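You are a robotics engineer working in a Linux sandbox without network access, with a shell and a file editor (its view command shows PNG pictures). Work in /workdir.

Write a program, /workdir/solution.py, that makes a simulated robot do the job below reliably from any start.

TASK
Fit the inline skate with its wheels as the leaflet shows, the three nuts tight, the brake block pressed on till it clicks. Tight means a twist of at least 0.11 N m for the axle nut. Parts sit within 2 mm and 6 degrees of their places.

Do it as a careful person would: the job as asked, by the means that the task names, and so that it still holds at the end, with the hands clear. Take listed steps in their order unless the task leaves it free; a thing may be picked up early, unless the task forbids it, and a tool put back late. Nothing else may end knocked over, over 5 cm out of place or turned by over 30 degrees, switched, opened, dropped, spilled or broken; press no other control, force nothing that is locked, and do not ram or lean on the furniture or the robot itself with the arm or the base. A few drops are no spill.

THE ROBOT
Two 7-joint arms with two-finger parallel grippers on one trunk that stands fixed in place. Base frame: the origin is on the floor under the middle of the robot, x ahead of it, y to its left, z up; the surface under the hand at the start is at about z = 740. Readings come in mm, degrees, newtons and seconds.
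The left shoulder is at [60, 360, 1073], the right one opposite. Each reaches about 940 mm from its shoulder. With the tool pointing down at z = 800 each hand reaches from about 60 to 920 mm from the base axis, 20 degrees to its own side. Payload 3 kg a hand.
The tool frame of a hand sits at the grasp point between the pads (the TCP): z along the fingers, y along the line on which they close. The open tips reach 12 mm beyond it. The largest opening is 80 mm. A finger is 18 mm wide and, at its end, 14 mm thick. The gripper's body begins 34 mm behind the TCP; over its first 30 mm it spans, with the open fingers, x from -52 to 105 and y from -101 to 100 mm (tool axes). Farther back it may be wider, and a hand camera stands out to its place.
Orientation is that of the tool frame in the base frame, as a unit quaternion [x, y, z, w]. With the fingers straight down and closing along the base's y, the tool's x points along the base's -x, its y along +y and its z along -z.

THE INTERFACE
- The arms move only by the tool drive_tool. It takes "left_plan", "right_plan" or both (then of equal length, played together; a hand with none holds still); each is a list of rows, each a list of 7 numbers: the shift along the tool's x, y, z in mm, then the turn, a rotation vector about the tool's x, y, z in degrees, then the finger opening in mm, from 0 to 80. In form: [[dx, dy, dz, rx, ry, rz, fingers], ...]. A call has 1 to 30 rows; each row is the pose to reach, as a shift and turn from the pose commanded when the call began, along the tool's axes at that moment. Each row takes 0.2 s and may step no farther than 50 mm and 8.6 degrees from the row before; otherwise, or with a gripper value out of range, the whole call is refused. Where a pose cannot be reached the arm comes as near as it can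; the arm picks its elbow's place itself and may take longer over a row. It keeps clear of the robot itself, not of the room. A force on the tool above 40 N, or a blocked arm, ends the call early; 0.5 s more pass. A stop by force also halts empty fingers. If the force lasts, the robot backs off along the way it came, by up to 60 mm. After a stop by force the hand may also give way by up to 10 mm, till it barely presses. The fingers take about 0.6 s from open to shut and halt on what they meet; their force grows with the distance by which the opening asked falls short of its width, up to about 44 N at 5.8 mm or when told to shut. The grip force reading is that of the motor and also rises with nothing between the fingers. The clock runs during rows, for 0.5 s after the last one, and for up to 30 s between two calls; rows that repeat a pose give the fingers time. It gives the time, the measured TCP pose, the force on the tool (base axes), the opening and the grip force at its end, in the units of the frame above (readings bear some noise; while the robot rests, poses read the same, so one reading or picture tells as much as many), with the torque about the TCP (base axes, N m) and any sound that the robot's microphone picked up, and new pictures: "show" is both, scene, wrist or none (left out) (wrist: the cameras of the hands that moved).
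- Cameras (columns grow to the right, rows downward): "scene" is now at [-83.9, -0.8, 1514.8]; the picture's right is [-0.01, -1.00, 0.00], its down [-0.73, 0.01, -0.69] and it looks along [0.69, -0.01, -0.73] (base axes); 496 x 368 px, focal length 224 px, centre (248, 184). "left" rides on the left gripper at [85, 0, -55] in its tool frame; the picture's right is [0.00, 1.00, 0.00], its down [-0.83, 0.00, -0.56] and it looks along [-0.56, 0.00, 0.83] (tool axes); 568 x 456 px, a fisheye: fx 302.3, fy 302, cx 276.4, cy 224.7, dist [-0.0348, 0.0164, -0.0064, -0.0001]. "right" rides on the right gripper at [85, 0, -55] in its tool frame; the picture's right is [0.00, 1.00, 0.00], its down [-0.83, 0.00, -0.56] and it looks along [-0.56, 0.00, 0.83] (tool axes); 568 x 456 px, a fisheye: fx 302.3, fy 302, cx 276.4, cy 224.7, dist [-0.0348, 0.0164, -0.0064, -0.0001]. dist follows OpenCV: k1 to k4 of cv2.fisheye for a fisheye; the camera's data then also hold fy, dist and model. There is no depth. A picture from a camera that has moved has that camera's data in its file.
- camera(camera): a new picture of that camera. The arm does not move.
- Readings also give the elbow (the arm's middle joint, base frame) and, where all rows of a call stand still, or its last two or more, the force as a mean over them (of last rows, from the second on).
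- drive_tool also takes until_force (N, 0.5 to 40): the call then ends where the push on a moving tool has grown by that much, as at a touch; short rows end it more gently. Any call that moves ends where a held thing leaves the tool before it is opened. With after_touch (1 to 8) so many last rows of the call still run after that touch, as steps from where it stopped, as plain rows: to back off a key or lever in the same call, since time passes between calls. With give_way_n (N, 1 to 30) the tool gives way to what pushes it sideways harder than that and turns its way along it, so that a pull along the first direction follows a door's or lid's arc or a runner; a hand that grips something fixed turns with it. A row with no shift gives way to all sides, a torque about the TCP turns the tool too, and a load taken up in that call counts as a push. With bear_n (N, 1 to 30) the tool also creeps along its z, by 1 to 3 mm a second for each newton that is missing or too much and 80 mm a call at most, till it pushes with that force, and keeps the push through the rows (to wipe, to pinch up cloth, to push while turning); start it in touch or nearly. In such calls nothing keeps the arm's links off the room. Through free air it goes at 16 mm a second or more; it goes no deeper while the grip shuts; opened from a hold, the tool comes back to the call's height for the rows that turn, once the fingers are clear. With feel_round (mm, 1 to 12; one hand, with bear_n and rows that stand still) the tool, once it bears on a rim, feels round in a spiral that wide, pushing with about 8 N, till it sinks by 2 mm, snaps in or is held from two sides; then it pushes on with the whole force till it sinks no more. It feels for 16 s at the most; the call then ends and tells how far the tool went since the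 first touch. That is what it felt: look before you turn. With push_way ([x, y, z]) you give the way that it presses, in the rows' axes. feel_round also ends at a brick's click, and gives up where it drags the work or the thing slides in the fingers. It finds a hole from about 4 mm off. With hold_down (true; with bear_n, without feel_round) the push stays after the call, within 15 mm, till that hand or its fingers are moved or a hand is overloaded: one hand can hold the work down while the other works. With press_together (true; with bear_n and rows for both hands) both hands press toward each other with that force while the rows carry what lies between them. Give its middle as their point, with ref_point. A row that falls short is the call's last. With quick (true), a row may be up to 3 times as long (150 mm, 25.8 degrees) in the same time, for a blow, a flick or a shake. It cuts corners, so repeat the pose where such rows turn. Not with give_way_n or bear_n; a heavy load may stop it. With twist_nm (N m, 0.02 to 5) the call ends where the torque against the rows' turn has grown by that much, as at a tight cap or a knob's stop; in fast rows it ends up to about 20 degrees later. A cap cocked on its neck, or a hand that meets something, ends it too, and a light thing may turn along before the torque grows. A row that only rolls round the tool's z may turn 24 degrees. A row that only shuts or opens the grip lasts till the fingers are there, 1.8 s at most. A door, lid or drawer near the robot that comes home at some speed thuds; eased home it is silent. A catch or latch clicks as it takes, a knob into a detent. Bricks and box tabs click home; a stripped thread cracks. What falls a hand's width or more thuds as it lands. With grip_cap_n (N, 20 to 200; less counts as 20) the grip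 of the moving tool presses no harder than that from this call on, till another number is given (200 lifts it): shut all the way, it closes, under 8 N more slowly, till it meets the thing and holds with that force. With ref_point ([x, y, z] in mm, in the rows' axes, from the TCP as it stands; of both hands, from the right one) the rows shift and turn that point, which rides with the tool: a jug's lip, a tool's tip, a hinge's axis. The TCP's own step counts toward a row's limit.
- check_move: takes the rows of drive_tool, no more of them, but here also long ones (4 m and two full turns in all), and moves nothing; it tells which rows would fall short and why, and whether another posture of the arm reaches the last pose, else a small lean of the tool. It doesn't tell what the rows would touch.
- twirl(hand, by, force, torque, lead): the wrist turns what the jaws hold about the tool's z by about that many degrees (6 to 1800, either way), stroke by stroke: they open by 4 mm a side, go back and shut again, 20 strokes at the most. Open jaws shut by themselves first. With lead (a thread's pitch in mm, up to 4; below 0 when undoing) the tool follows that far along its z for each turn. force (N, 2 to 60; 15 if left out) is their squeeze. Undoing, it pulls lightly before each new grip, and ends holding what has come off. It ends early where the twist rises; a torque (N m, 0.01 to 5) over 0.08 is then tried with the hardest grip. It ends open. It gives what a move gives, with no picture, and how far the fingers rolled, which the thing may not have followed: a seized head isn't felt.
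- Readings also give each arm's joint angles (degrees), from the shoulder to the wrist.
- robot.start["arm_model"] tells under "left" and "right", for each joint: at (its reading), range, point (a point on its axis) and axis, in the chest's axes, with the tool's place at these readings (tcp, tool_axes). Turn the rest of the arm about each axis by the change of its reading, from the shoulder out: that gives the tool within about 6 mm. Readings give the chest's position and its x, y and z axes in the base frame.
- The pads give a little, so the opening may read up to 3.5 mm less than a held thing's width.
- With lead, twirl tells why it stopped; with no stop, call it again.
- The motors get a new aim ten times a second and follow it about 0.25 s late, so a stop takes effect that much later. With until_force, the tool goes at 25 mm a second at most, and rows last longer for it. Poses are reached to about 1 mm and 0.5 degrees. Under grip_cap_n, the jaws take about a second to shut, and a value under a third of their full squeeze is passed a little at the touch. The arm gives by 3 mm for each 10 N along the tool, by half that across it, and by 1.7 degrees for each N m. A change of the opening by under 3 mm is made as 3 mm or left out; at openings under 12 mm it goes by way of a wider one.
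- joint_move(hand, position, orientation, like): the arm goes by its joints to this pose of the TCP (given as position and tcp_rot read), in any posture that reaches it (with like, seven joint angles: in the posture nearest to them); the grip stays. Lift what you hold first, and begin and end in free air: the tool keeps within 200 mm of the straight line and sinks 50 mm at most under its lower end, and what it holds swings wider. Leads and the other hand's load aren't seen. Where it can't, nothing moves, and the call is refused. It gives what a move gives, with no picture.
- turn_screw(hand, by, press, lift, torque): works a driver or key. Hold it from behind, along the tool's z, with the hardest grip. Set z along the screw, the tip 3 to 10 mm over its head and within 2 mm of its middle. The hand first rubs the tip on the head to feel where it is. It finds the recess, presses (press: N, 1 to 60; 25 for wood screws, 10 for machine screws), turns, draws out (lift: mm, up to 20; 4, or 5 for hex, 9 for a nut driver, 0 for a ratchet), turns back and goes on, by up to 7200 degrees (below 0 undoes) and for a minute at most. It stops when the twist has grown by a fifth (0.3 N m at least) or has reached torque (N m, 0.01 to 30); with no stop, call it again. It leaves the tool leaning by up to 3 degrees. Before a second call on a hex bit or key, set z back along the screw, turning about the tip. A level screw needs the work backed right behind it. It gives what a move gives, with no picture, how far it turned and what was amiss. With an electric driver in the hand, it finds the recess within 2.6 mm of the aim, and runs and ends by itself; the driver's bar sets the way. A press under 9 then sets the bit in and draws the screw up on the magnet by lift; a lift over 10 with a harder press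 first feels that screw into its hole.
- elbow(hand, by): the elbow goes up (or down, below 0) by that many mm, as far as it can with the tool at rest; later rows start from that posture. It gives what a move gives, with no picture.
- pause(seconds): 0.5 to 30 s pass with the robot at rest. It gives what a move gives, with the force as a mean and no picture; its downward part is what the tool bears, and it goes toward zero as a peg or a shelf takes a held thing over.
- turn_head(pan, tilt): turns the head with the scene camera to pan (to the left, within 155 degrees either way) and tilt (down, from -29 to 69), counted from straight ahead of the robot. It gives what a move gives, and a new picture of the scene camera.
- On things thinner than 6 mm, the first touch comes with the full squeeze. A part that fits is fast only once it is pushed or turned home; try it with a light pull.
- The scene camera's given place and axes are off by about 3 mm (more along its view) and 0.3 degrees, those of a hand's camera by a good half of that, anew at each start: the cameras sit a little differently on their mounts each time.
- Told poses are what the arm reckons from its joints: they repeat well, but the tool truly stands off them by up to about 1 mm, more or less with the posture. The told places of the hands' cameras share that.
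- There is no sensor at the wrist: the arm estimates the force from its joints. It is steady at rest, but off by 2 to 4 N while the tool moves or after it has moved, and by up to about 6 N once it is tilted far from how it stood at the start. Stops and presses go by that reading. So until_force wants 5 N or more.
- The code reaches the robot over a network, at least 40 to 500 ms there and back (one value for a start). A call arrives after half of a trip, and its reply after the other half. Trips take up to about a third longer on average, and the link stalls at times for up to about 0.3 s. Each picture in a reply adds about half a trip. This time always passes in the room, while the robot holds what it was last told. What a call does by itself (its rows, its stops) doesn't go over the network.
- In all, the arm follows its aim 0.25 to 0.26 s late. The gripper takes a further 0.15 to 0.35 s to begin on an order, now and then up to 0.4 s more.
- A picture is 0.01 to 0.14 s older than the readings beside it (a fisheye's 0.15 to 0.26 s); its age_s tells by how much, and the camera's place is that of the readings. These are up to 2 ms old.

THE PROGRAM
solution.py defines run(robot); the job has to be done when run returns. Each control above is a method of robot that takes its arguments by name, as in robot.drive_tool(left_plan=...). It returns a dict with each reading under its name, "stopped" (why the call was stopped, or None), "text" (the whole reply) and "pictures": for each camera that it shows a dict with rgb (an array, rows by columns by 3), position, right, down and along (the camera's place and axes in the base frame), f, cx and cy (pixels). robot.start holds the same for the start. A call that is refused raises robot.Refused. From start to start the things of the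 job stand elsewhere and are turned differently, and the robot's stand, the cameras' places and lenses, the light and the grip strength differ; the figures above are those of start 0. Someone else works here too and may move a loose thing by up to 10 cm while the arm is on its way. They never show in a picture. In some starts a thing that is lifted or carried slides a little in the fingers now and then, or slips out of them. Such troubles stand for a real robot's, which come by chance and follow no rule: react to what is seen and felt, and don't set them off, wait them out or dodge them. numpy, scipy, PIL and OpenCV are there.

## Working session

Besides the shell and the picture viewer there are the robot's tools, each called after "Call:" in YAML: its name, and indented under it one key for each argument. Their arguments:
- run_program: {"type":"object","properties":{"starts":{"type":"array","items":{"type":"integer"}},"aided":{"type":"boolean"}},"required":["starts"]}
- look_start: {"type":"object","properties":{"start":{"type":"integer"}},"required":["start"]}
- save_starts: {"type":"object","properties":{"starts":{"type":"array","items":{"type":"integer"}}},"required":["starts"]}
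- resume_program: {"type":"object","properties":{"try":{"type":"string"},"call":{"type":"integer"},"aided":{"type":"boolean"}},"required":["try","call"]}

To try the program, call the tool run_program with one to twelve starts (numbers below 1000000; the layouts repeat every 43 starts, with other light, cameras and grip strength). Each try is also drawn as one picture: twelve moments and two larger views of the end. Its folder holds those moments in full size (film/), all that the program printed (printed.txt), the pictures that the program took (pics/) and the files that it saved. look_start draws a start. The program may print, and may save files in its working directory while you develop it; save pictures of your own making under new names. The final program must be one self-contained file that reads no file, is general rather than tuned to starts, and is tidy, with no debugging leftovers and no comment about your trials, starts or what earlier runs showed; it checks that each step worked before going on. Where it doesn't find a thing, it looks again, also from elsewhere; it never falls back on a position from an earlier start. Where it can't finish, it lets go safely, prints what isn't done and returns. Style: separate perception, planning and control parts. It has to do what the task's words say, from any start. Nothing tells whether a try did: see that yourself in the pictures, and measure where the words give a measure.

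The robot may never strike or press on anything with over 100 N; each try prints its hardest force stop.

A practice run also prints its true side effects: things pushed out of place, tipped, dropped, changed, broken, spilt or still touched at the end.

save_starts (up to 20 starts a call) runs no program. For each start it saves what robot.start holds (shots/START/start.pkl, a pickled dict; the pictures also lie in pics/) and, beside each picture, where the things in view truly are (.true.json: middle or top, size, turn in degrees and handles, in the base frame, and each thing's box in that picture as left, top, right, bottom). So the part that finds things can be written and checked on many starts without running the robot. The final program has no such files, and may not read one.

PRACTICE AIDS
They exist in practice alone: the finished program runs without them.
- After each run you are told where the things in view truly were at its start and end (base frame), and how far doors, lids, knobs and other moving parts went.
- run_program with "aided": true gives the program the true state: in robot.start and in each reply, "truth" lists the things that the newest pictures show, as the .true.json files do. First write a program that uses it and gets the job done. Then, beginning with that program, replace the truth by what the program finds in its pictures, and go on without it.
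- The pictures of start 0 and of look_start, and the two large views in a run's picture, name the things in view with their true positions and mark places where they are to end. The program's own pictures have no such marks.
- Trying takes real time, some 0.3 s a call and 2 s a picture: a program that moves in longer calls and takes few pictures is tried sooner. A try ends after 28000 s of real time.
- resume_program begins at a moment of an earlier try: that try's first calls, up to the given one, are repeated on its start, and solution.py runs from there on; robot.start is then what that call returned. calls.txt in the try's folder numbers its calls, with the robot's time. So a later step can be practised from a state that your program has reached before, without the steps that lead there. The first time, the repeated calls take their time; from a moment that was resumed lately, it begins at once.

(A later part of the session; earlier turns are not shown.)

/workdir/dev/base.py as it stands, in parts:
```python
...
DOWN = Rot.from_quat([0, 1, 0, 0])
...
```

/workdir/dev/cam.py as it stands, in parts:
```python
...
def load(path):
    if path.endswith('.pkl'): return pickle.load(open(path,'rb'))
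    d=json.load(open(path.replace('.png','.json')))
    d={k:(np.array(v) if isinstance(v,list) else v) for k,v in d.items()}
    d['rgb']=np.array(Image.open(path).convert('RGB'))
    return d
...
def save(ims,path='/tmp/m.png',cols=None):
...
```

```bash
cd /workdir/dev; head -42 ../runs/006_start0/printed.txt; python3 -c "
from cam import *
d='../runs/006_start0/'
def z(n,s=3,b=(140,410,250,440)): return cv2.resize(load(d+n+'.pkl')['rgb'][b[2]:b[3],b[0]:b[1]][::-1,::-1],None,fx=s,fy=s,interpolation=cv2.INTER_CUBIC)
save([z(n,2.2) for n in 'g80 g50 g22 g0 pre grip held over on rel after'.split()],cols=3)
"
```

```text
 fine 4.8 [0.5 0.3 0.2] [ 0.    0.11 -0.11] F [ 0.9 -0.6  2.7] T [-0.03  0.   -0.08] 79.9 0.1 None
 fine 5.8 [0.5 0.2 0.1] [0.   0.11 0.  ] F [ 0.9 -0.7  2.7] T [-0.01  0.01 -0.08] 79.9 0.1 None
 fine 6.8 [-0.4  0.   0.2] [ 0.   -0.46  0.  ] F [ 1.2 -0.2  2. ] T [-0.07  0.09 -0.1 ] 79.9 0.1 None
[0.3, 0, 0] 7.6 [-0.7  0.   0.1] [ 0.   -0.46  0.  ] F [ 1.2 -0.3  2. ] T [-0.05  0.09 -0.09] 79.9 0.0 None
[0.3, 0, 0] 8.5 [-1.   0.   0.1] [ 0.   -0.46  0.  ] F [ 1.1 -0.4  2. ] T [-0.05  0.08 -0.1 ] 79.9 0.0 None
[0.3, 0, 0] 9.3 [-1.3 -0.1  0.2] [ 0.   -0.46  0.  ] F [ 1.1 -0.4  2.2] T [-0.04  0.08 -0.1 ] 79.9 0.1 None
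[-0.3, 0, 0] 10.1 [-1.   0.   0.2] [ 0.   -0.46  0.  ] F [ 1.1 -0.3  2.1] T [-0.06  0.09 -0.1 ] 79.9 0.1 None
[-0.3, 0, 0] 11.0 [-0.7 -0.1  0.2] [ 0.   -0.46  0.  ] F [ 1.1 -0.3  2.1] T [-0.06  0.08 -0.1 ] 79.9 0.0 None
[-0.3, 0, 0] 11.8 [-0.4 -0.1  0.2] [ 0.   -0.46  0.  ] F [ 1.2 -0.4  2. ] T [-0.05  0.09 -0.1 ] 79.9 0.0 None
[-0.3, 0, 0] 12.6 [-0.1  0.   0.2] [ 0.   -0.46  0.  ] F [ 1.1 -0.5  2.1] T [-0.04  0.08 -0.1 ] 79.9 0.1 None
[0, 0.3, 0] 13.5 [-1.  -0.4  0.1] [ 0.   -0.46  0.  ] F [ 1.2 -0.3  1.5] T [-0.06  0.05 -0.11] 79.9 0.0 None
[0, 0.3, 0] 14.3 [-1.  -0.6  0. ] [ 0.   -0.46  0.  ] F [ 1.3 -0.4  1.6] T [-0.04  0.06 -0.11] 79.9 0.1 None
[0, 0.3, 0] 15.2 [-1.  -0.9  0. ] [ 0.   -0.46  0.  ] F [ 1.4 -0.4  1.6] T [-0.04  0.07 -0.11] 79.9 0.0 None
[0, -0.3, 0] 16.0 [-1.  -0.6  0.1] [ 0.   -0.46  0.  ] F [ 1.2 -0.4  1.6] T [-0.04  0.04 -0.11] 79.9 0.1 None
[0, -0.3, 0] 16.8 [-1.  -0.3  0.1] [ 0.   -0.46  0.  ] F [ 1.2 -0.4  1.6] T [-0.05  0.04 -0.12] 79.9 0.0 None
[0, -0.3, 0] 17.7 [-1.   0.   0.1] [ 0.   -0.46  0.  ] F [ 1.2 -0.4  1.5] T [-0.04  0.05 -0.12] 79.9 0.1 None
[0, -0.3, 0] 18.5 [-1.1 -0.9  0.2] [ 0.   -0.46  0.  ] F [1.1 0.  1.3] T [-0.08  0.09 -0.09] 79.9 0.0 None
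[0, 0, -5] 19.3 [-0.9 -0.7  0. ] [ 0.   -0.46  0.  ] F [1.4 0.4 2.1] T [-0.12  0.05 -0.01] 79.9 0.0 None
[0, 0, -5] 20.1 [-0.9 -0.9 -0.2] [ 0.   -0.46  0.  ] F [1.3 0.6 2.7] T [-0.16  0.04  0.01] 79.9 0.1 None
[0, 0, -5] 21.0 [-1.  -0.8 -0.5] [ 0.   -0.46  0.  ] F [0.7 0.8 2.4] T [-0.13  0.06  0.04] 79.9 0.1 None
[0, 0, 5] 21.8 [-1.  -0.8 -0.2] [ 0.   -0.46  0.  ] F [1.9 0.1 1.1] T [ 0.    0.15 -0.08] 79.9 0.1 None
[0, 0, 5] 22.6 [-1.  -0.5 -0.5] [ 0.   -0.46  0.  ] F [1.4 0.6 1.5] T [-0.09  0.1  -0.09] 79.9 0.0 None
[0, 0, 5] 23.4 [-0.9 -0.6 -0.9] [ 0.   -0.46  0.  ] F [2.  0.7 1.8] T [-0.07  0.14 -0.11] 79.9 0.0 None
[0, 0, -20] 24.3 [-0.5 -0.7 -0.2] [ 0.   -0.46  0.  ] F [ 1.1 -0.1  0.7] T [-0.06 -0.08  0.1 ] 79.9 0.0 None
[0, 0, 20] 25.1 [-0.8 -0.2 -1. ] [ 0.   -0.46  0.11] F [1.  0.1 0.4] T [-0.02 -0.06  0.04] 79.9 0.1 None
[0, 0, 0] 25.9 [-0.8 -0.4 -0.6] [ 0.   -0.46  0.  ] F [0.9 0.2 0.6] T [-0.03 -0.05  0.02] 79.9 0.2 None
[0, 0, 0] 26.7 [-0.8 -0.4 -0.6] [ 0.   -0.46  0.  ] F [0.9 0.2 0.7] T [-0.03 -0.04  0.03] 79.9 0.0 None
pause 28.3 [-0.8 -0.4 -0.6] [ 0.   -0.46  0.  ] F [0.8 0.  0.5] T [-0.02 -0.05  0.03] 79.9 0.1 None
pause 29.9 [-0.8 -0.4 -0.6] [ 0.   -0.46  0.  ] F [0.9 0.2 0.6] T [-0.04 -0.05  0.03] 79.9 0.1 None
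g80 31.4 [493.9 224.3 829.4] [ 0.   -0.46  0.  ] F [0.9 0.1 0.7] T [-0.03 -0.04  0.03] 79.9 0.1 None
g50 33.4 [493.9 224.3 829.4] [ 0.   -0.46  0.  ] F [1.  0.2 0.6] T [-0.03 -0.03  0.04] 50.0 0.0 None
g22 35.4 [493.9 224.3 829.4] [ 0.   -0.46  0.  ] F [1.  0.3 0.7] T [-0.05 -0.04  0.04] 21.8 0.0 None
g0 37.4 [493.9 224.3 829.4] [ 0.   -0.46  0.  ] F [1.  0.2 0.6] T [-0.04 -0.05  0.04] 0.0 34.0 None
 fine 38.5 [0.  0.  0.5] [0.   0.11 0.  ] F [2.1 0.3 2. ] T [-0.08  0.19 -0.03] 35.9 0.1 None
 fine 39.6 [-0.1  0.  -0.5] [0.   0.11 0.  ] F [2.3 0.  1.8] T [-0.06  0.21 -0.02] 35.9 0.0 None
 fine 40.6 [0.  0.3 0.1] [0.   0.11 0.  ] F [1.5 0.8 2.8] T [-0.11  0.02 -0.02] 35.9 0.0 None
 fine 41.6 [0.1 0.2 0.2] [0.   0.11 0.  ] F [1.6 0.9 2.7] T [-0.12  0.03 -0.02] 35.9 0.0 None
grip 43.4 [495.1 224.8 770.2] [0.   0.11 0.  ] F [1.2 1.  1.9] T [-0.12  0.05 -0.01] 20.7 43.9 None
t: 43.4
left_position: [495.1, 224.8, 770.2]
left_tcp_rot: [0.0, 1.0, 0.0, -0.001]
left_ft_force: [1.2, 1.0, 1.9]
```

View /tmp/m.png

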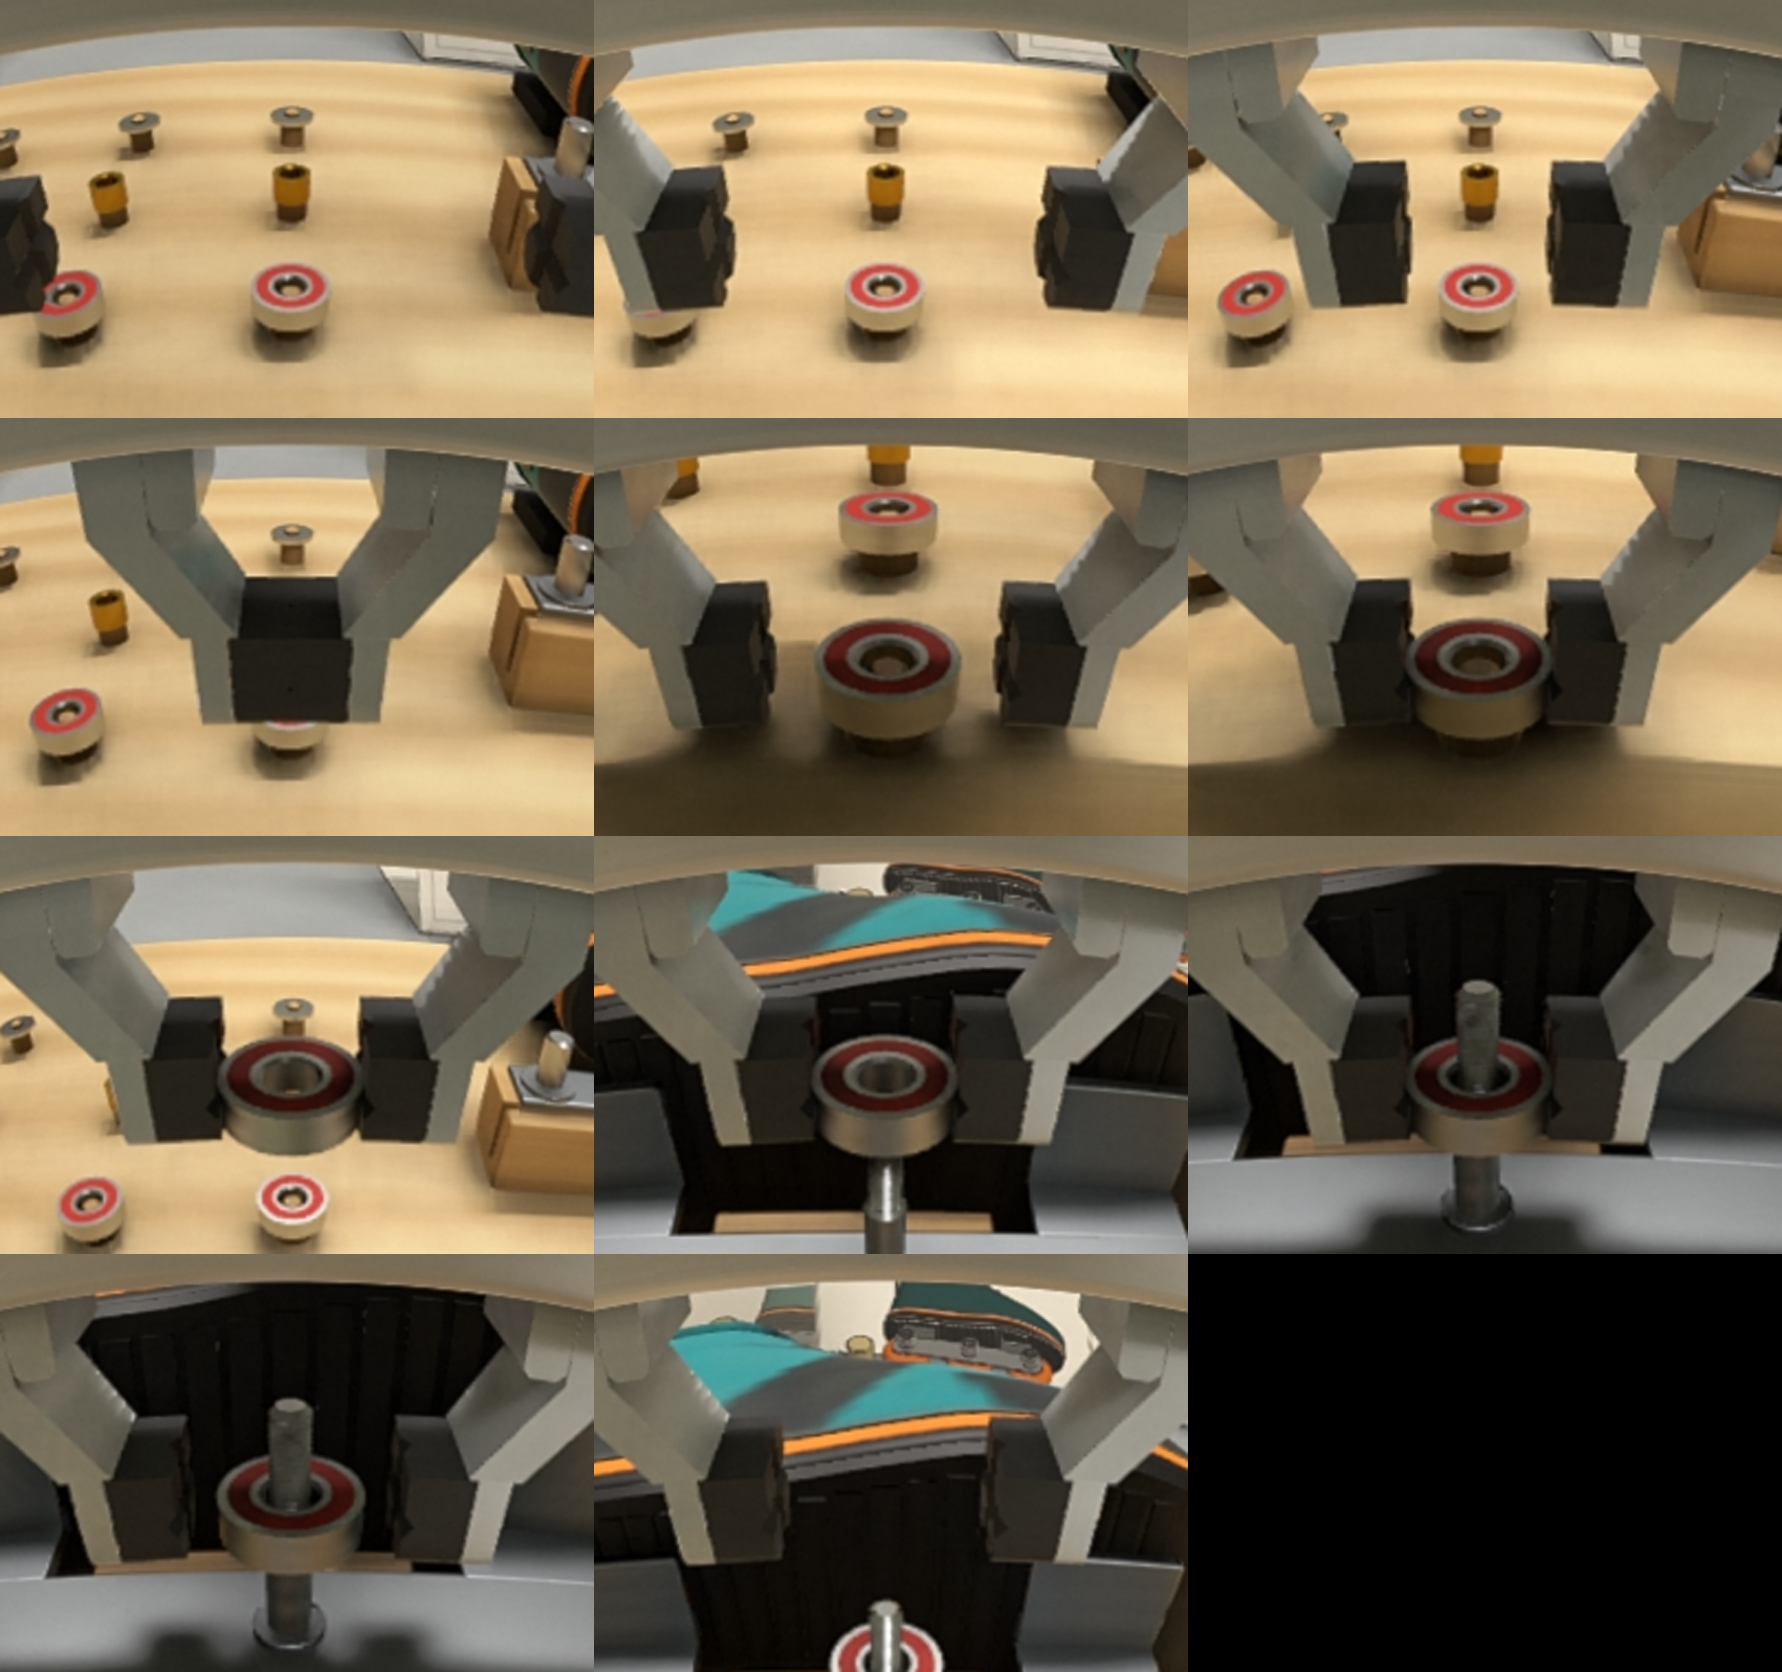

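```bash
cd /workdir; cat dev/base.py > solution.py; cat >> solution.py <<'EOF'

np.set_printoptions(suppress=True, precision=2, linewidth=200)
def run(robot):
    m = robot.start['arm_model']['left']
    S = dict(p=np.array(robot.start['left_position']), R=Rot.from_matrix(np.array(m['tool_axes']).T))
    def path(pts, **kw):
        rows = []
        for p, R in pts:
            rows.append([float(v) for v in np.r_[S['R'].inv().apply(p - S['p']), (S['R'].inv() * R).as_rotvec(degrees=True), 80]])
        r = robot.drive_tool(left_plan=rows, **kw)
        S['p'], S['R'] = np.array(pts[-1][0], float), pts[-1][1]
        return r
    def rep(r, tag):
        print(tag, 'cmd', S['p'], 'pos', np.array(r['left_position']), 'err', np.array(r['left_position']) - S['p'], (Rot.from_quat(r['left_tcp_rot']) * S['R'].inv()).as_rotvec(degrees=True))
    T = np.array([595., 80, 900])
    p0 = S['p']
    rep(path([(p0 + (T - p0) * k / 10, DOWN) for k in range(1, 11)]), 'go')
    for k in range(1, 14): rep(path([(T + [0.25 * k, 0, 0], DOWN)]), 'creep')
    for k in range(12, -1, -1): rep(path([(T + [0.25 * k, 0, 0], DOWN)]), 'creep')
    rng = np.random.default_rng(0)
    for a in (2, 4, 8):
        for k in range(6):
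            t = T + rng.uniform(-1, 1, 3)
            rep(path([(t + [-a, a, a], DOWN)] * 2 + [(t, DOWN)]), f'diag{a}')
    for a in (4,):
        for k in range(6):
            t = T + rng.uniform(-1, 1, 3)
            rep(path([(t + [-a, a, a], Rot.from_rotvec([2, 2, 2], degrees=True) * DOWN)] * 2 + [(t, DOWN)]), f'rot{a}')
        for k in range(6):
            t = T + rng.uniform(-1, 1, 3)
            rep(path([(t + [-a, a, a], DOWN)] * 2 + [(t, DOWN)] * 4), f'hold{a}')
    for k in range(1, 10): rep(path([(T, Rot.from_rotvec([0, 0, .15 * k], degrees=True) * DOWN)]), 'yaw')
    for k in range(1, 10): rep(path([(T + [0.25 * k, 0, 0], DOWN)], until_force=10), 'until')
    for k in range(1, 10): rep(path([(T + [0, 0.25 * k, 0], DOWN)], give_way_n=10), 'give')
EOF
```

```text
(no output)
```

Call:
run_program:
  starts: [0]
  aided: true

```text
start 0: the program ran to its end; ended at 87 s after 84 calls; force stops 0; side effects: none; picture: runs/007_start0/film.png
truly, at the start (base frame, mm): wheel bearing middle [495.0, 225.0, 763.0], turned -90.0 degrees; wheel bearing middle [555.0, 225.0, 763.0], turned -90.0 degrees; bearing spacer middle [615.0, 225.0, 765.0], turned -90.0 degrees; skate wheel middle [726.0, -209.0, 764.0], turned 179.0 degrees; axle washer middle [675.0, 225.0, 765.0], turned -90.0 degrees; wheel bearing middle [495.0, 290.0, 763.0], turned -90.0 degrees; wheel bearing middle [555.0, 290.0, 763.0], turned -90.0 degrees; bearing spacer middle [615.0, 290.0, 765.0], turned -90.0 degrees; skate wheel middle [725.0, -290.0, 764.0], turned -90.0 degrees; axle washer middle [675.0, 290.0, 765.0], turned -90.0 degrees; wheel bearing middle [495.0, 355.0, 763.0], turned -90.0 degrees; wheel bearing middle [555.0, 355.0, 763.0],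 turned -90.0 degrees; bearing spacer middle [615.0, 355.0, 765.0], turned -90.0 degrees; skate wheel middle [610.0, -358.0, 764.0], turned -125.0 degrees; axle washer middle [675.0, 355.0, 765.0], turned -90.0 degrees; frame plate middle [495.0, 10.0, 764.0], turned -90.0 degrees
truly, at the end (base frame, mm): wheel bearing middle [495.0, 225.0, 763.0], turned -90.0 degrees; wheel bearing middle [555.0, 225.0, 763.0], turned -90.0 degrees; bearing spacer middle [615.0, 225.0, 765.0], turned -90.0 degrees; skate wheel middle [726.0, -209.0, 764.0], turned 179.0 degrees; axle washer middle [675.0, 225.0, 765.0], turned -90.0 degrees; wheel bearing middle [495.0, 290.0, 763.0], turned -90.0 degrees; wheel bearing middle [555.0, 290.0, 763.0], turned -90.0 degrees; bearing spacer middle [615.0, 290.0, 765.0], turned -90.0 degrees; skate wheel middle [725.0, -290.0, 764.0], turned -90.0 degrees; axle washer middle [675.0, 290.0, 765.0], turned -90.0 degrees; wheel bearing middle [495.0, 355.0, 763.0], turned -90.0 degrees; wheel bearing middle [555.0, 355.0, 763.0], turned -90.0 degrees; bearing spacer middle [615.0, 355.0, 765.0], turned -90.0 degrees; skate wheel middle [610.0, -358.0, 764.0], turned -125.0 degrees; axle washer middle [675.0, 355.0, 765.0], turned -90.0 degrees; frame plate middle [495.0, 10.0, 764.0], turned -90.0 degrees
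-0.11]
yaw cmd [595.  80. 900.] pos [594.7  80.3 900.3] err [-0.3  0.3  0.3] [ 0.23  0.23 -0.26]
yaw cmd [595.  80. 900.] pos [594.7  80.4 900.3] err [-0.3  0.4  0.3] [0.23 0.23 0.16]
yaw cmd [595.  80. 900.] pos [594.7  80.4 900.4] err [-0.3  0.4  0.4] [ 0.23  0.23 -0.11]
yaw cmd [595.  80. 900.] pos [594.7  80.4 900.3] err [-0.3  0.4  0.3] [ 0.23  0.23 -0.26]
yaw cmd [595.  80. 900.] pos [594.7  80.4 900.3] err [-0.3  0.4  0.3] [ 0.23  0.23 -0.41]
yaw cmd [595.  80. 900.] pos [594.7  80.4 900.3] err [-0.3  0.4  0.3] [0.23 0.23 0.13]
yaw cmd [595.  80. 900.] pos [594.7  80.4 900.4] err [-0.3  0.4  0.4] [ 0.23  0.23 -0.13]
yaw cmd [595.  80. 900.] pos [594.7  80.4 900.3] err [-0.3  0.4  0.3] [ 0.23  0.23 -0.28]
yaw cmd [595.  80. 900.] pos [594.7  80.4 900.3] err [-0.3  0.4  0.3] [0.23 0.23 0.14]
until cmd [595.25  80.   900.  ] pos [594.7  80.3 900.4] err [-0.55  0.3   0.4 ] [0.23 0.23 0.11]
until cmd [595.5  80.  900. ] pos [594.6  80.3 900.4] err [-0.9  0.3  0.4] [0.23 0.23 0.11]
until cmd [595.75  80.   900.  ] pos [595.8  80.1 900. ] err [0.05 0.1  0.  ] [0.23 0.23 0.11]
until cmd [596.  80. 900.] pos [595.7  80.  900.1] err [-0.3  0.   0.1] [0.23 0.23 0.11]
until cmd [596.25  80.   900.  ] pos [595.7  80.1 900.1] err [-0.55  0.1   0.1 ] [0.23 0.23 0.11]
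until cmd [596.5  80.  900. ] pos [595.7  80.1 900.1] err [-0.8  0.1  0.1] [0.23 0.23 0.11]
until cmd [596.75  80.   900.  ] pos [595.7  80.1 900.1] err [-1.05  0.1   0.1 ] [0.23 0.23 0.11]
until cmd [597.  80. 900.] pos [596.9  80.1 900. ] err [-0.1  0.1  0. ] [0.23 0.23 0.11]
until cmd [597.25  80.   900.  ] pos [596.8  80.  900.1] err [-0.45  0.    0.1 ] [0.23 0.23 0.11]
give cmd [595.    80.25 900.  ] pos [594.8  80.1 900.4] err [-0.2  -0.15  0.4 ] [0.23 0.23 0.11]
give cmd [595.   80.5 900. ] pos [594.8  80.1 900.3] err [-0.2 -0.4  0.3] [0.23 0.23 0.11]
give cmd [595.    80.75 900.  ] pos [594.8  80.1 900.3] err [-0.2  -0.65  0.3 ] [0.23 0.23 0.11]
give cmd [595.  81. 900.] pos [594.8  80.1 900.3] err [-0.2 -0.9  0.3] [0.23 0.23 0.11]
give cmd [595.    81.25 900.  ] pos [594.9  81.1 900.3] err [-0.1  -0.15  0.3 ] [0.23 0.23 0.11]
give cmd [595.   81.5 900. ] pos [594.8  81.  900.2] err [-0.2 -0.5  0.2] [0.23 0.23 0.11]
give cmd [595.    81.75 900.  ] pos [594.8  81.  900.2] err [-0.2  -0.75  0.2 ] [0.23 0.23 0.11]
give cmd [595.  82. 900.] pos [594.8  81.  900.2] err [-0.2 -1.   0.2] [0.23 0.23 0.11]
give cmd [595.    82.25 900.  ] pos [594.7  82.  900.1] err [-0.3  -0.25  0.1 ] [0.23 0.23 0.11]
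```

```bash
cd /workdir; cat $(ls -d runs/*/ | tail -1)printed.txt
```

```text
go cmd [595.  80. 900.] pos [594.7  79.1 900.5] err [-0.3 -0.9  0.5] [ 0.11  0.11 -0.11]
creep cmd [595.25  80.   900.  ] pos [595.8  79.6 900.1] err [ 0.55 -0.4   0.1 ] [0.   0.11 0.  ]
creep cmd [595.5  80.  900. ] pos [595.8  79.6 900.1] err [ 0.3 -0.4  0.1] [0. 0. 0.]
creep cmd [595.75  80.   900.  ] pos [595.8  79.6 900.2] err [ 0.05 -0.4   0.2 ] [0. 0. 0.]
creep cmd [596.  80. 900.] pos [595.8  79.6 900.1] err [-0.2 -0.4  0.1] [0. 0. 0.]
creep cmd [596.25  80.   900.  ] pos [595.8  79.6 900.1] err [-0.45 -0.4   0.1 ] [0. 0. 0.]
creep cmd [596.5  80.  900. ] pos [596.6  79.6 900.1] err [ 0.1 -0.4  0.1] [0.   0.11 0.  ]
creep cmd [596.75  80.   900.  ] pos [596.6  79.6 900.2] err [-0.15 -0.4   0.2 ] [0. 0. 0.]
creep cmd [597.  80. 900.] pos [596.6  79.6 900.2] err [-0.4 -0.4  0.2] [0. 0. 0.]
creep cmd [597.25  80.   900.  ] pos [596.6  79.6 900.2] err [-0.65 -0.4   0.2 ] [0. 0. 0.]
creep cmd [597.5  80.  900. ] pos [596.6  79.6 900.1] err [-0.9 -0.4  0.1] [0. 0. 0.]
creep cmd [597.75  80.   900.  ] pos [597.6  79.8 900. ] err [-0.15 -0.2   0.  ] [0.   0.11 0.  ]
creep cmd [598.  80. 900.] pos [597.5  79.8 900.1] err [-0.5 -0.2  0.1] [0. 0. 0.]
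creep cmd [598.25  80.   900.  ] pos [597.6  79.8 900.1] err [-0.65 -0.2   0.1 ] [0. 0. 0.]
creep cmd [598.  80. 900.] pos [597.6  79.8 900.1] err [-0.4 -0.2  0.1] [0. 0. 0.]
creep cmd [597.75  80.   900.  ] pos [597.6  79.8 900.1] err [-0.15 -0.2   0.1 ] [0. 0. 0.]
creep cmd [597.5  80.  900. ] pos [597.6  79.8 900.1] err [ 0.1 -0.2  0.1] [0. 0. 0.]
creep cmd [597.25  80.   900.  ] pos [597.   79.5 900.1] err [-0.25 -0.5   0.1 ] [0. 0. 0.]
creep cmd [597.  80. 900.] pos [597.1  79.8 899.9] err [ 0.1 -0.2 -0.1] [0.   0.11 0.  ]
creep cmd [596.75  80.   900.  ] pos [597.1  79.7 899.9] err [ 0.35 -0.3  -0.1 ] [0. 0. 0.]
creep cmd [596.5  80.  900. ] pos [595.9  79.8 900.2] err [-0.6 -0.2  0.2] [0. 0. 0.]
creep cmd [596.25  80.   900.  ] pos [595.9  79.9 900.1] err [-0.35 -0.1   0.1 ] [0.   0.11 0.  ]
creep cmd [596.  80. 900.] pos [595.9  79.9 900.1] err [-0.1 -0.1  0.1] [0.   0.11 0.  ]
creep cmd [595.75  80.   900.  ] pos [595.9  79.9 900.1] err [ 0.15 -0.1   0.1 ] [0. 0. 0.]
creep cmd [595.5  80.  900. ] pos [595.9  79.9 900.1] err [ 0.4 -0.1  0.1] [0. 0. 0.]
creep cmd [595.25  80.   900.  ] pos [595.   79.9 900.1] err [-0.25 -0.1   0.1 ] [0. 0. 0.]
creep cmd [595.  80. 900.] pos [595.   79.9 900. ] err [ 0.  -0.1  0. ] [0. 0. 0.]
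diag2 cmd [595.27  79.54 899.08] pos [595.7  79.3 898.8] err [ 0.43 -0.24 -0.28] [0.   0.11 0.  ]
diag2 cmd [594.03  80.63 900.83] pos [593.9  80.8 901.3] err [-0.13  0.17  0.47] [0. 0. 0.]
diag2 cmd [595.21  80.46 900.09] pos [595.1  80.4 900.1] err [-0.11 -0.06  0.01] [0.   0.11 0.  ]
diag2 cmd [595.87  80.63 899.01] pos [596.   80.5 899. ] err [ 0.13 -0.13 -0.01] [0. 0. 0.]
diag2 cmd [595.71  79.07 900.46] pos [595.8  79.  900.1] err [ 0.09 -0.07 -0.36] [0.   0.11 0.  ]
diag2 cmd [594.35  80.73 900.08] pos [594.6  80.3 899.9] err [ 0.25 -0.43 -0.18] [0.   0.11 0.  ]
diag4 cmd [594.6   79.85 899.06] pos [594.4  79.7 899. ] err [-0.2  -0.15 -0.06] [0.   0.11 0.  ]
diag4 cmd [594.25  80.34 900.29] pos [593.7  80.  900.5] err [-0.55 -0.34  0.21] [0. 0. 0.]
diag4 cmd [595.23  79.77 900.99] pos [595.2  79.2 901.2] err [-0.03 -0.57  0.21] [0.   0.11 0.  ]
diag4 cmd [595.96  80.37 900.3 ] pos [595.6  80.2 900.3] err [-0.36 -0.17 -0.  ] [0. 0. 0.]
diag4 cmd [595.38  79.78 899.27] pos [595.4  79.5 899.8] err [ 0.02 -0.28  0.53] [ 0.    0.   -0.11]
diag4 cmd [595.44  80.05 899.62] pos [595.7  80.  899.6] err [ 0.26 -0.05 -0.02] [0.11 0.11 0.  ]
diag8 cmd [594.97  80.78 900.87] pos [594.9  80.6 901.3] err [-0.07 -0.18  0.43] [0.   0.11 0.  ]
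diag8 cmd [594.72  80.14 899.64] pos [594.2  79.7 899.8] err [-0.52 -0.44  0.16] [0.11 0.11 0.  ]
diag8 cmd [595.19  79.68 899.78] pos [594.7  79.6 899.8] err [-0.49 -0.08  0.02] [0.11 0.11 0.  ]
diag8 cmd [595.78  79.45 900.25] pos [595.5  79.2 900.7] err [-0.28 -0.25  0.45] [0.11 0.11 0.  ]
diag8 cmd [594.17  80.67 900.57] pos [593.7  80.2 900.9] err [-0.47 -0.47  0.33] [0.   0.11 0.  ]
diag8 cmd [594.48  80.75 899.12] pos [594.4  80.2 898.8] err [-0.08 -0.55 -0.32] [0.11 0.11 0.  ]
rot4 cmd [594.67  79.3  899.9 ] pos [594.2  79.5 900.2] err [-0.47  0.2   0.3 ] [ 0.    0.   -0.11]
rot4 cmd [595.59  79.46 899.1 ] pos [595.7  79.3 899.1] err [ 0.11 -0.16 -0.  ] [0.11 0.11 0.  ]
rot4 cmd [594.81  79.4  899.18] pos [595.   78.9 899.3] err [ 0.19 -0.5   0.12] [ 0.11 -0.11  0.23]
rot4 cmd [595.16  79.6  900.34] pos [595.1  79.2 900.4] err [-0.06 -0.4   0.06] [0.   0.11 0.11]
rot4 cmd [594.4   80.88 899.73] pos [594.   81.  900.6] err [-0.4   0.12  0.87] [-0.11  0.    0.11]
rot4 cmd [594.21  80.26 900.85] pos [594.1  80.7 901.1] err [-0.11  0.44  0.25] [ 0.23  0.23 -0.11]
hold4 cmd [594.88  80.91 900.  ] pos [595.2  80.6 899.8] err [ 0.32 -0.31 -0.2 ] [ 0.23  0.23 -0.11]
hold4 cmd [594.85  80.24 900.99] pos [595.1  80.1 901.2] err [ 0.25 -0.14  0.21] [0.23 0.23 0.  ]
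hold4 cmd [595.9   79.92 900.52] pos [595.8  79.9 900.2] err [-0.1  -0.02 -0.32] [ 0.23  0.23 -0.11]
hold4 cmd [594.99  80.06 900.57] pos [594.5  79.9 900.4] err [-0.49 -0.16 -0.17] [ 0.23  0.23 -0.11]
hold4 cmd [594.83  80.47 900.42] pos [595.   80.  900.5] err [ 0.17 -0.47  0.08] [ 0.23  0.23 -0.11]
hold4 cmd [595.86  79.23 900.46] pos [595.9  79.3 900. ] err [ 0.04  0.07 -0.46] [ 0.23  0.23 -0.11]
yaw cmd [595.  80. 900.] pos [594.7  80.3 900.3] err [-0.3  0.3  0.3] [ 0.23  0.23 -0.26]
yaw cmd [595.  80. 900.] pos [594.7  80.4 900.3] err [-0.3  0.4  0.3] [0.23 0.23 0.16]
yaw cmd [595.  80. 900.] pos [594.7  80.4 900.4] err [-0.3  0.4  0.4] [ 0.23  0.23 -0.11]
yaw cmd [595.  80. 900.] pos [594.7  80.4 900.3] err [-0.3  0.4  0.3] [ 0.23  0.23 -0.26]
yaw cmd [595.  80. 900.] pos [594.7  80.4 900.3] err [-0.3  0.4  0.3] [ 0.23  0.23 -0.41]
yaw cmd [595.  80. 900.] pos [594.7  80.4 900.3] err [-0.3  0.4  0.3] [0.23 0.23 0.13]
yaw cmd [595.  80. 900.] pos [594.7  80.4 900.4] err [-0.3  0.4  0.4] [ 0.23  0.23 -0.13]
yaw cmd [595.  80. 900.] pos [594.7  80.4 900.3] err [-0.3  0.4  0.3] [ 0.23  0.23 -0.28]
yaw cmd [595.  80. 900.] pos [594.7  80.4 900.3] err [-0.3  0.4  0.3] [0.23 0.23 0.14]
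until cmd [595.25  80.   900.  ] pos [594.7  80.3 900.4] err [-0.55  0.3   0.4 ] [0.23 0.23 0.11]
until cmd [595.5  80.  900. ] pos [594.6  80.3 900.4] err [-0.9  0.3  0.4] [0.23 0.23 0.11]
until cmd [595.75  80.   900.  ] pos [595.8  80.1 900. ] err [0.05 0.1  0.  ] [0.23 0.23 0.11]
until cmd [596.  80. 900.] pos [595.7  80.  900.1] err [-0.3  0.   0.1] [0.23 0.23 0.11]
until cmd [596.25  80.   900.  ] pos [595.7  80.1 900.1] err [-0.55  0.1   0.1 ] [0.23 0.23 0.11]
until cmd [596.5  80.  900. ] pos [595.7  80.1 900.1] err [-0.8  0.1  0.1] [0.23 0.23 0.11]
until cmd [596.75  80.   900.  ] pos [595.7  80.1 900.1] err [-1.05  0.1   0.1 ] [0.23 0.23 0.11]
until cmd [597.  80. 900.] pos [596.9  80.1 900. ] err [-0.1  0.1  0. ] [0.23 0.23 0.11]
until cmd [597.25  80.   900.  ] pos [596.8  80.  900.1] err [-0.45  0.    0.1 ] [0.23 0.23 0.11]
give cmd [595.    80.25 900.  ] pos [594.8  80.1 900.4] err [-0.2  -0.15  0.4 ] [0.23 0.23 0.11]
give cmd [595.   80.5 900. ] pos [594.8  80.1 900.3] err [-0.2 -0.4  0.3] [0.23 0.23 0.11]
give cmd [595.    80.75 900.  ] pos [594.8  80.1 900.3] err [-0.2  -0.65  0.3 ] [0.23 0.23 0.11]
give cmd [595.  81. 900.] pos [594.8  80.1 900.3] err [-0.2 -0.9  0.3] [0.23 0.23 0.11]
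give cmd [595.    81.25 900.  ] pos [594.9  81.1 900.3] err [-0.1  -0.15  0.3 ] [0.23 0.23 0.11]
give cmd [595.   81.5 900. ] pos [594.8  81.  900.2] err [-0.2 -0.5  0.2] [0.23 0.23 0.11]
give cmd [595.    81.75 900.  ] pos [594.8  81.  900.2] err [-0.2  -0.75  0.2 ] [0.23 0.23 0.11]
give cmd [595.  82. 900.] pos [594.8  81.  900.2] err [-0.2 -1.   0.2] [0.23 0.23 0.11]
give cmd [595.    82.25 900.  ] pos [594.7  82.  900.1] err [-0.3  -0.25  0.1 ] [0.23 0.23 0.11]
```

```bash
cd /workdir; tail -22 runs/006_start0/calls.txt | tr '\n' ';'; cat > dev/base.py <<'EOF'
import numpy as np, cv2, pickle
from scipy.spatial.transform import Rotation as Rot
np.set_printoptions(suppress=True, precision=2, linewidth=200)

DOWN = Rot.from_quat([0, 1, 0, 0])
def down(yaw=0.0, pitch=0.0):
    return Rot.from_euler('z', yaw, degrees=True) * Rot.from_euler('y', -pitch, degrees=True) * DOWN

class Arm:
    def __init__(s, robot, side, g=None):
        s.r, s.side = robot, side
        s.take(robot.start); s.sync()
        s.g = g if g is not None else (0 if robot.start[side + '_grasp_force'] > 10 else s.width)
    def sync(s): s.cp, s.cR = s.p.copy(), s.R
    def take(s, rep):
        s.rep = rep
        s.p = np.array(rep[s.side + '_position'], float)
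        s.R = Rot.from_quat(rep[s.side + '_tcp_rot'])
        s.width = rep[s.side + '_grip_width']
        s.F = np.array(rep[s.side + '_ft_force'])
        s.T = np.array(rep[s.side + '_torque'])
    def path(s, pts, **kw):
        rows = [[float(v) for v in np.r_[s.cR.inv().apply(np.array(p) - s.cp), (s.cR.inv() * R).as_rotvec(degrees=True), s.g]] for p, R in pts]
        s.take(s.r.drive_tool(**{s.side + '_plan': rows}, **kw))
        s.cp, s.cR = np.array(pts[-1][0], float), pts[-1][1]
        if s.rep['stopped'] or 'bear_n' in kw or 'give_way_n' in kw or np.linalg.norm(s.cp - s.p) > 2: s.sync()
        return s.rep
    def go(s, p=None, R=None, g=None, step=45, hold=0, **kw):
        R = s.cR if R is None else R
        p = s.cp if p is None else np.array(p, float)
        s.g = s.g if g is None else g
        rv = (R * s.cR.inv()).as_rotvec(degrees=True)
        n = int(max(1, np.ceil(np.linalg.norm(p - s.cp) / step), np.ceil(np.linalg.norm(rv) / 8)))
        pts = [(s.cp + (p - s.cp) * k / n, Rot.from_rotvec(rv * k / n, degrees=True) * s.cR) for k in range(1, n + 1)]
        pts += pts[-1:] * hold
        for i in range(0, len(pts), 30):
            rep = s.path(pts[i:i + 30], **kw)
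            if rep['stopped']: break
        return rep
    def snap(s, name):
        p = s.r.camera(camera=s.side)['pictures'][s.side]
        p = dict(p, tcp=s.p, quat=s.R.as_quat(), joints=s.rep[s.side + '_joint angles'])
        pickle.dump(p, open(name + '.pkl', 'wb'))
    def log(s, tag, text=False):
        print(tag, s.rep['t'], s.p, (s.R * DOWN.inv()).as_rotvec(degrees=True), 'F', s.F, 'T', s.T, s.width, s.rep[s.side + '_grasp_force'], s.rep['stopped'])
        if text:
            print('   ', [l for l in s.rep['text'].split('\n') if not l.startswith(('left', 'right', 'chest', 'head', 't:'))], [k for k in s.rep if not k.startswith(('left', 'right', 'chest', 'head'))])
EOF
cat dev/base.py > solution.py; cat >> solution.py <<'EOF'

def run(robot):
    L = Arm(robot, 'left')
    L.log('start')
    for off in [(0.8, 0), (-0.8, 0.5), (0, -0.8), (0, 0), (0.3, 0.3)]:
        L.go([595 + off[0], off[1], 830], down(), hold=1); L.log('at')
        L.go([595 + off[0], off[1], 818], step=4, until_force=6); L.log('touch', 1)
        if L.rep['stopped']:
            L.go(hold=2, bear_n=8, feel_round=2); L.log('feel', 1)
        L.go(np.r_[L.p[:2], 830], step=5, until_force=15); L.log('up')
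    L.go([595.8, 0, 826], down(), hold=1); L.log('at')
    L.go(hold=2, bear_n=8, feel_round=2); L.log('feel', 1)
    L.snap('a')
    L.go(g=32, hold=2); L.log('open')
    L.snap('b')
    L.go([595, 0, 870]); L.snap('c')
EOF
```

```text
44 43.4 s drive_tool;45 43.5 s camera;46 44.8 s drive_tool;47 45.8 s drive_tool;48 45.9 s camera;49 48.1 s drive_tool;50 49.1 s drive_tool;51 50.1 s drive_tool;52 50.2 s camera;53 51.3 s drive_tool;54 52.4 s drive_tool;55 53.4 s drive_tool;56 54.4 s drive_tool;57 55.4 s drive_tool;58 56.5 s drive_tool;59 57.5 s drive_tool;60 58.5 s drive_tool;61 58.6 s camera;62 60.7 s drive_tool;63 60.9 s camera;64 62.0 s drive_tool;65 62.1 s camera;
```

Call:
resume_program:
  try: "runs/006_start0"
  call: 56
  aided: true

```text
start 0: the program ran to its end; ended at 130 s after 27 calls; force stops 0; side effects: none; picture: runs/008_start0/film.png
truly, at the start (base frame, mm): wheel bearing middle [495.0, 225.0, 763.0], turned -90.0 degrees; wheel bearing middle [555.0, 225.0, 763.0], turned -90.0 degrees; bearing spacer middle [615.0, 225.0, 765.0], turned -90.0 degrees; skate wheel middle [726.0, -209.0, 764.0], turned 179.0 degrees; axle washer middle [675.0, 225.0, 765.0], turned -90.0 degrees; wheel bearing middle [495.0, 290.0, 763.0], turned -90.0 degrees; wheel bearing middle [555.0, 290.0, 763.0], turned -90.0 degrees; bearing spacer middle [615.0, 290.0, 765.0], turned -90.0 degrees; skate wheel middle [725.0, -290.0, 764.0], turned -90.0 degrees; axle washer middle [675.0, 290.0, 765.0], turned -90.0 degrees; wheel bearing middle [495.0, 355.0, 763.0], turned -90.0 degrees; wheel bearing middle [555.0, 355.0, 763.0], turned -90.0 degrees; bearing spacer middle [615.0, 355.0, 765.0], turned -90.0 degrees; skate wheel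 middle [610.0, -358.0, 764.0], turned -125.0 degrees; axle washer middle [675.0, 355.0, 765.0], turned -90.0 degrees; frame plate middle [495.0, 10.0, 764.0], turned -90.0 degrees
truly, at the end (base frame, mm): wheel bearing middle [594.0, 1.0, 813.0], turned -91.0 degrees; wheel bearing middle [554.0, 225.0, 763.0], turned -90.0 degrees; bearing spacer middle [614.0, 225.0, 765.0], turned -90.0 degrees; skate wheel middle [725.0, -209.0, 764.0], turned 179.0 degrees; axle washer middle [674.0, 225.0, 765.0], turned -90.0 degrees; wheel bearing middle [554.0, 290.0, 763.0], turned -90.0 degrees; bearing spacer middle [614.0, 290.0, 765.0], turned -90.0 degrees; skate wheel middle [724.0, -290.0, 764.0], turned -90.0 degrees; axle washer middle [674.0, 290.0, 765.0], turned -90.0 degrees; bearing spacer middle [614.0, 355.0, 765.0], turned -90.0 degrees; skate wheel middle [609.0, -358.0, 764.0], turned -125.0 degrees; axle washer middle [674.0, 355.0, 765.0], turned -90.0 degrees; frame plate middle [494.0, 10.0, 764.0], turned -90.0 degrees; axle nut middle [468.0, -311.0, 760.0], turned -97.0 degrees; axle nut middle [622.0, -286.0, 760.0], turned 18.0 degrees; axle nut middle [594.0, -243.0, 760.0], turned 64.0 degrees
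 or is held from two sides; the commanded pose is now the measured one
    ['the left tool went since the first touch: [0.8, 0.5, -3.2]', 'stopped in row 3 (left hand): it sank and bears again, or is held from two sides; the commanded pose is now the measured one'] ['stopped', 'text', 't', 'the left tool went since the first touch', 'stopped in row 3 (left hand)', 'truth', 'pictures']
up 105.2 [596.5   0.5 828.7] [0.34 0.23 0.  ] F [ 3.3 -0.1 -3.8] T [ 0.04  0.06 -0.09] 20.7 44.4 None
at 106.3 [596.5   0.5 828.7] [0.34 0.23 0.  ] F [ 3.3 -0.1 -3.6] T [ 0.03  0.07 -0.09] 20.7 44.4 None
touch 107.7 [595.4  -0.6 821.8] [0.23 0.23 0.  ] F [2.6 0.  0. ] T [-0.07  0.08  0.02] 20.7 44.1 stopped in row 3 (left hand): the force on the tool changed by as much as was asked; the commanded pose now lies on the row's line, as far along as the tool got
    ["stopped in row 3 (left hand): the force on the tool changed by as much as was asked; the commanded pose now lies on the row's line, as far along as the tool got"] ['stopped', 'text', 't', 'stopped in row 3 (left hand)', 'truth', 'pictures']
feel 116.8 [594.1   0.5 818.7] [-0.34 -0.23 -0.34] F [ 1.9 -0.3  2.3] T [-0.06  0.17 -0.07] 20.7 43.8 stopped in row 3 (left hand): it sank and bears again, or is held from two sides; the commanded pose is now the measured one
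    ['the left tool went since the first touch: [-1.2, 1.0, -3.2]', 'stopped in row 3 (left hand): it sank and bears again, or is held from two sides; the commanded pose is now the measured one'] ['stopped', 'text', 't', 'the left tool went since the first touch', 'stopped in row 3 (left hand)', 'truth', 'pictures']
up 118.0 [594.6   0.2 829.9] [-0.34 -0.23 -0.34] F [ 4.4  0.3 -2.9] T [-0.03  0.11 -0.19] 20.7 44.0 None
at 119.2 [595.2  -0.9 826.4] [0.   0.23 0.11] F [-2.6  1.3  2.3] T [-0.11  0.1  -0.05] 20.7 44.2 None
feel 127.2 [593.6   0.3 818.9] [-0.11 -0.57 -1.26] F [ 0.7 -0.4  1.6] T [ 0.   -0.01 -0.11] 20.7 43.6 stopped in row 3 (left hand): it sank and bears again, or is held from two sides; the commanded pose is now the measured one
    ['the left tool went since the first touch: [-1.7, 0.8, -0.1]', 'stopped in row 3 (left hand): it sank and bears again, or is held from two sides; the commanded pose is now the measured one'] ['stopped', 'text', 't', 'the left tool went since the first touch', 'stopped in row 3 (left hand)', 'truth', 'pictures']
open 129.0 [593.6   0.3 818.8] [-0.11 -0.57 -1.26] F [ 1.2 -0.4  1. ] T [ 0.    0.   -0.11] 31.8 0.0 None
```

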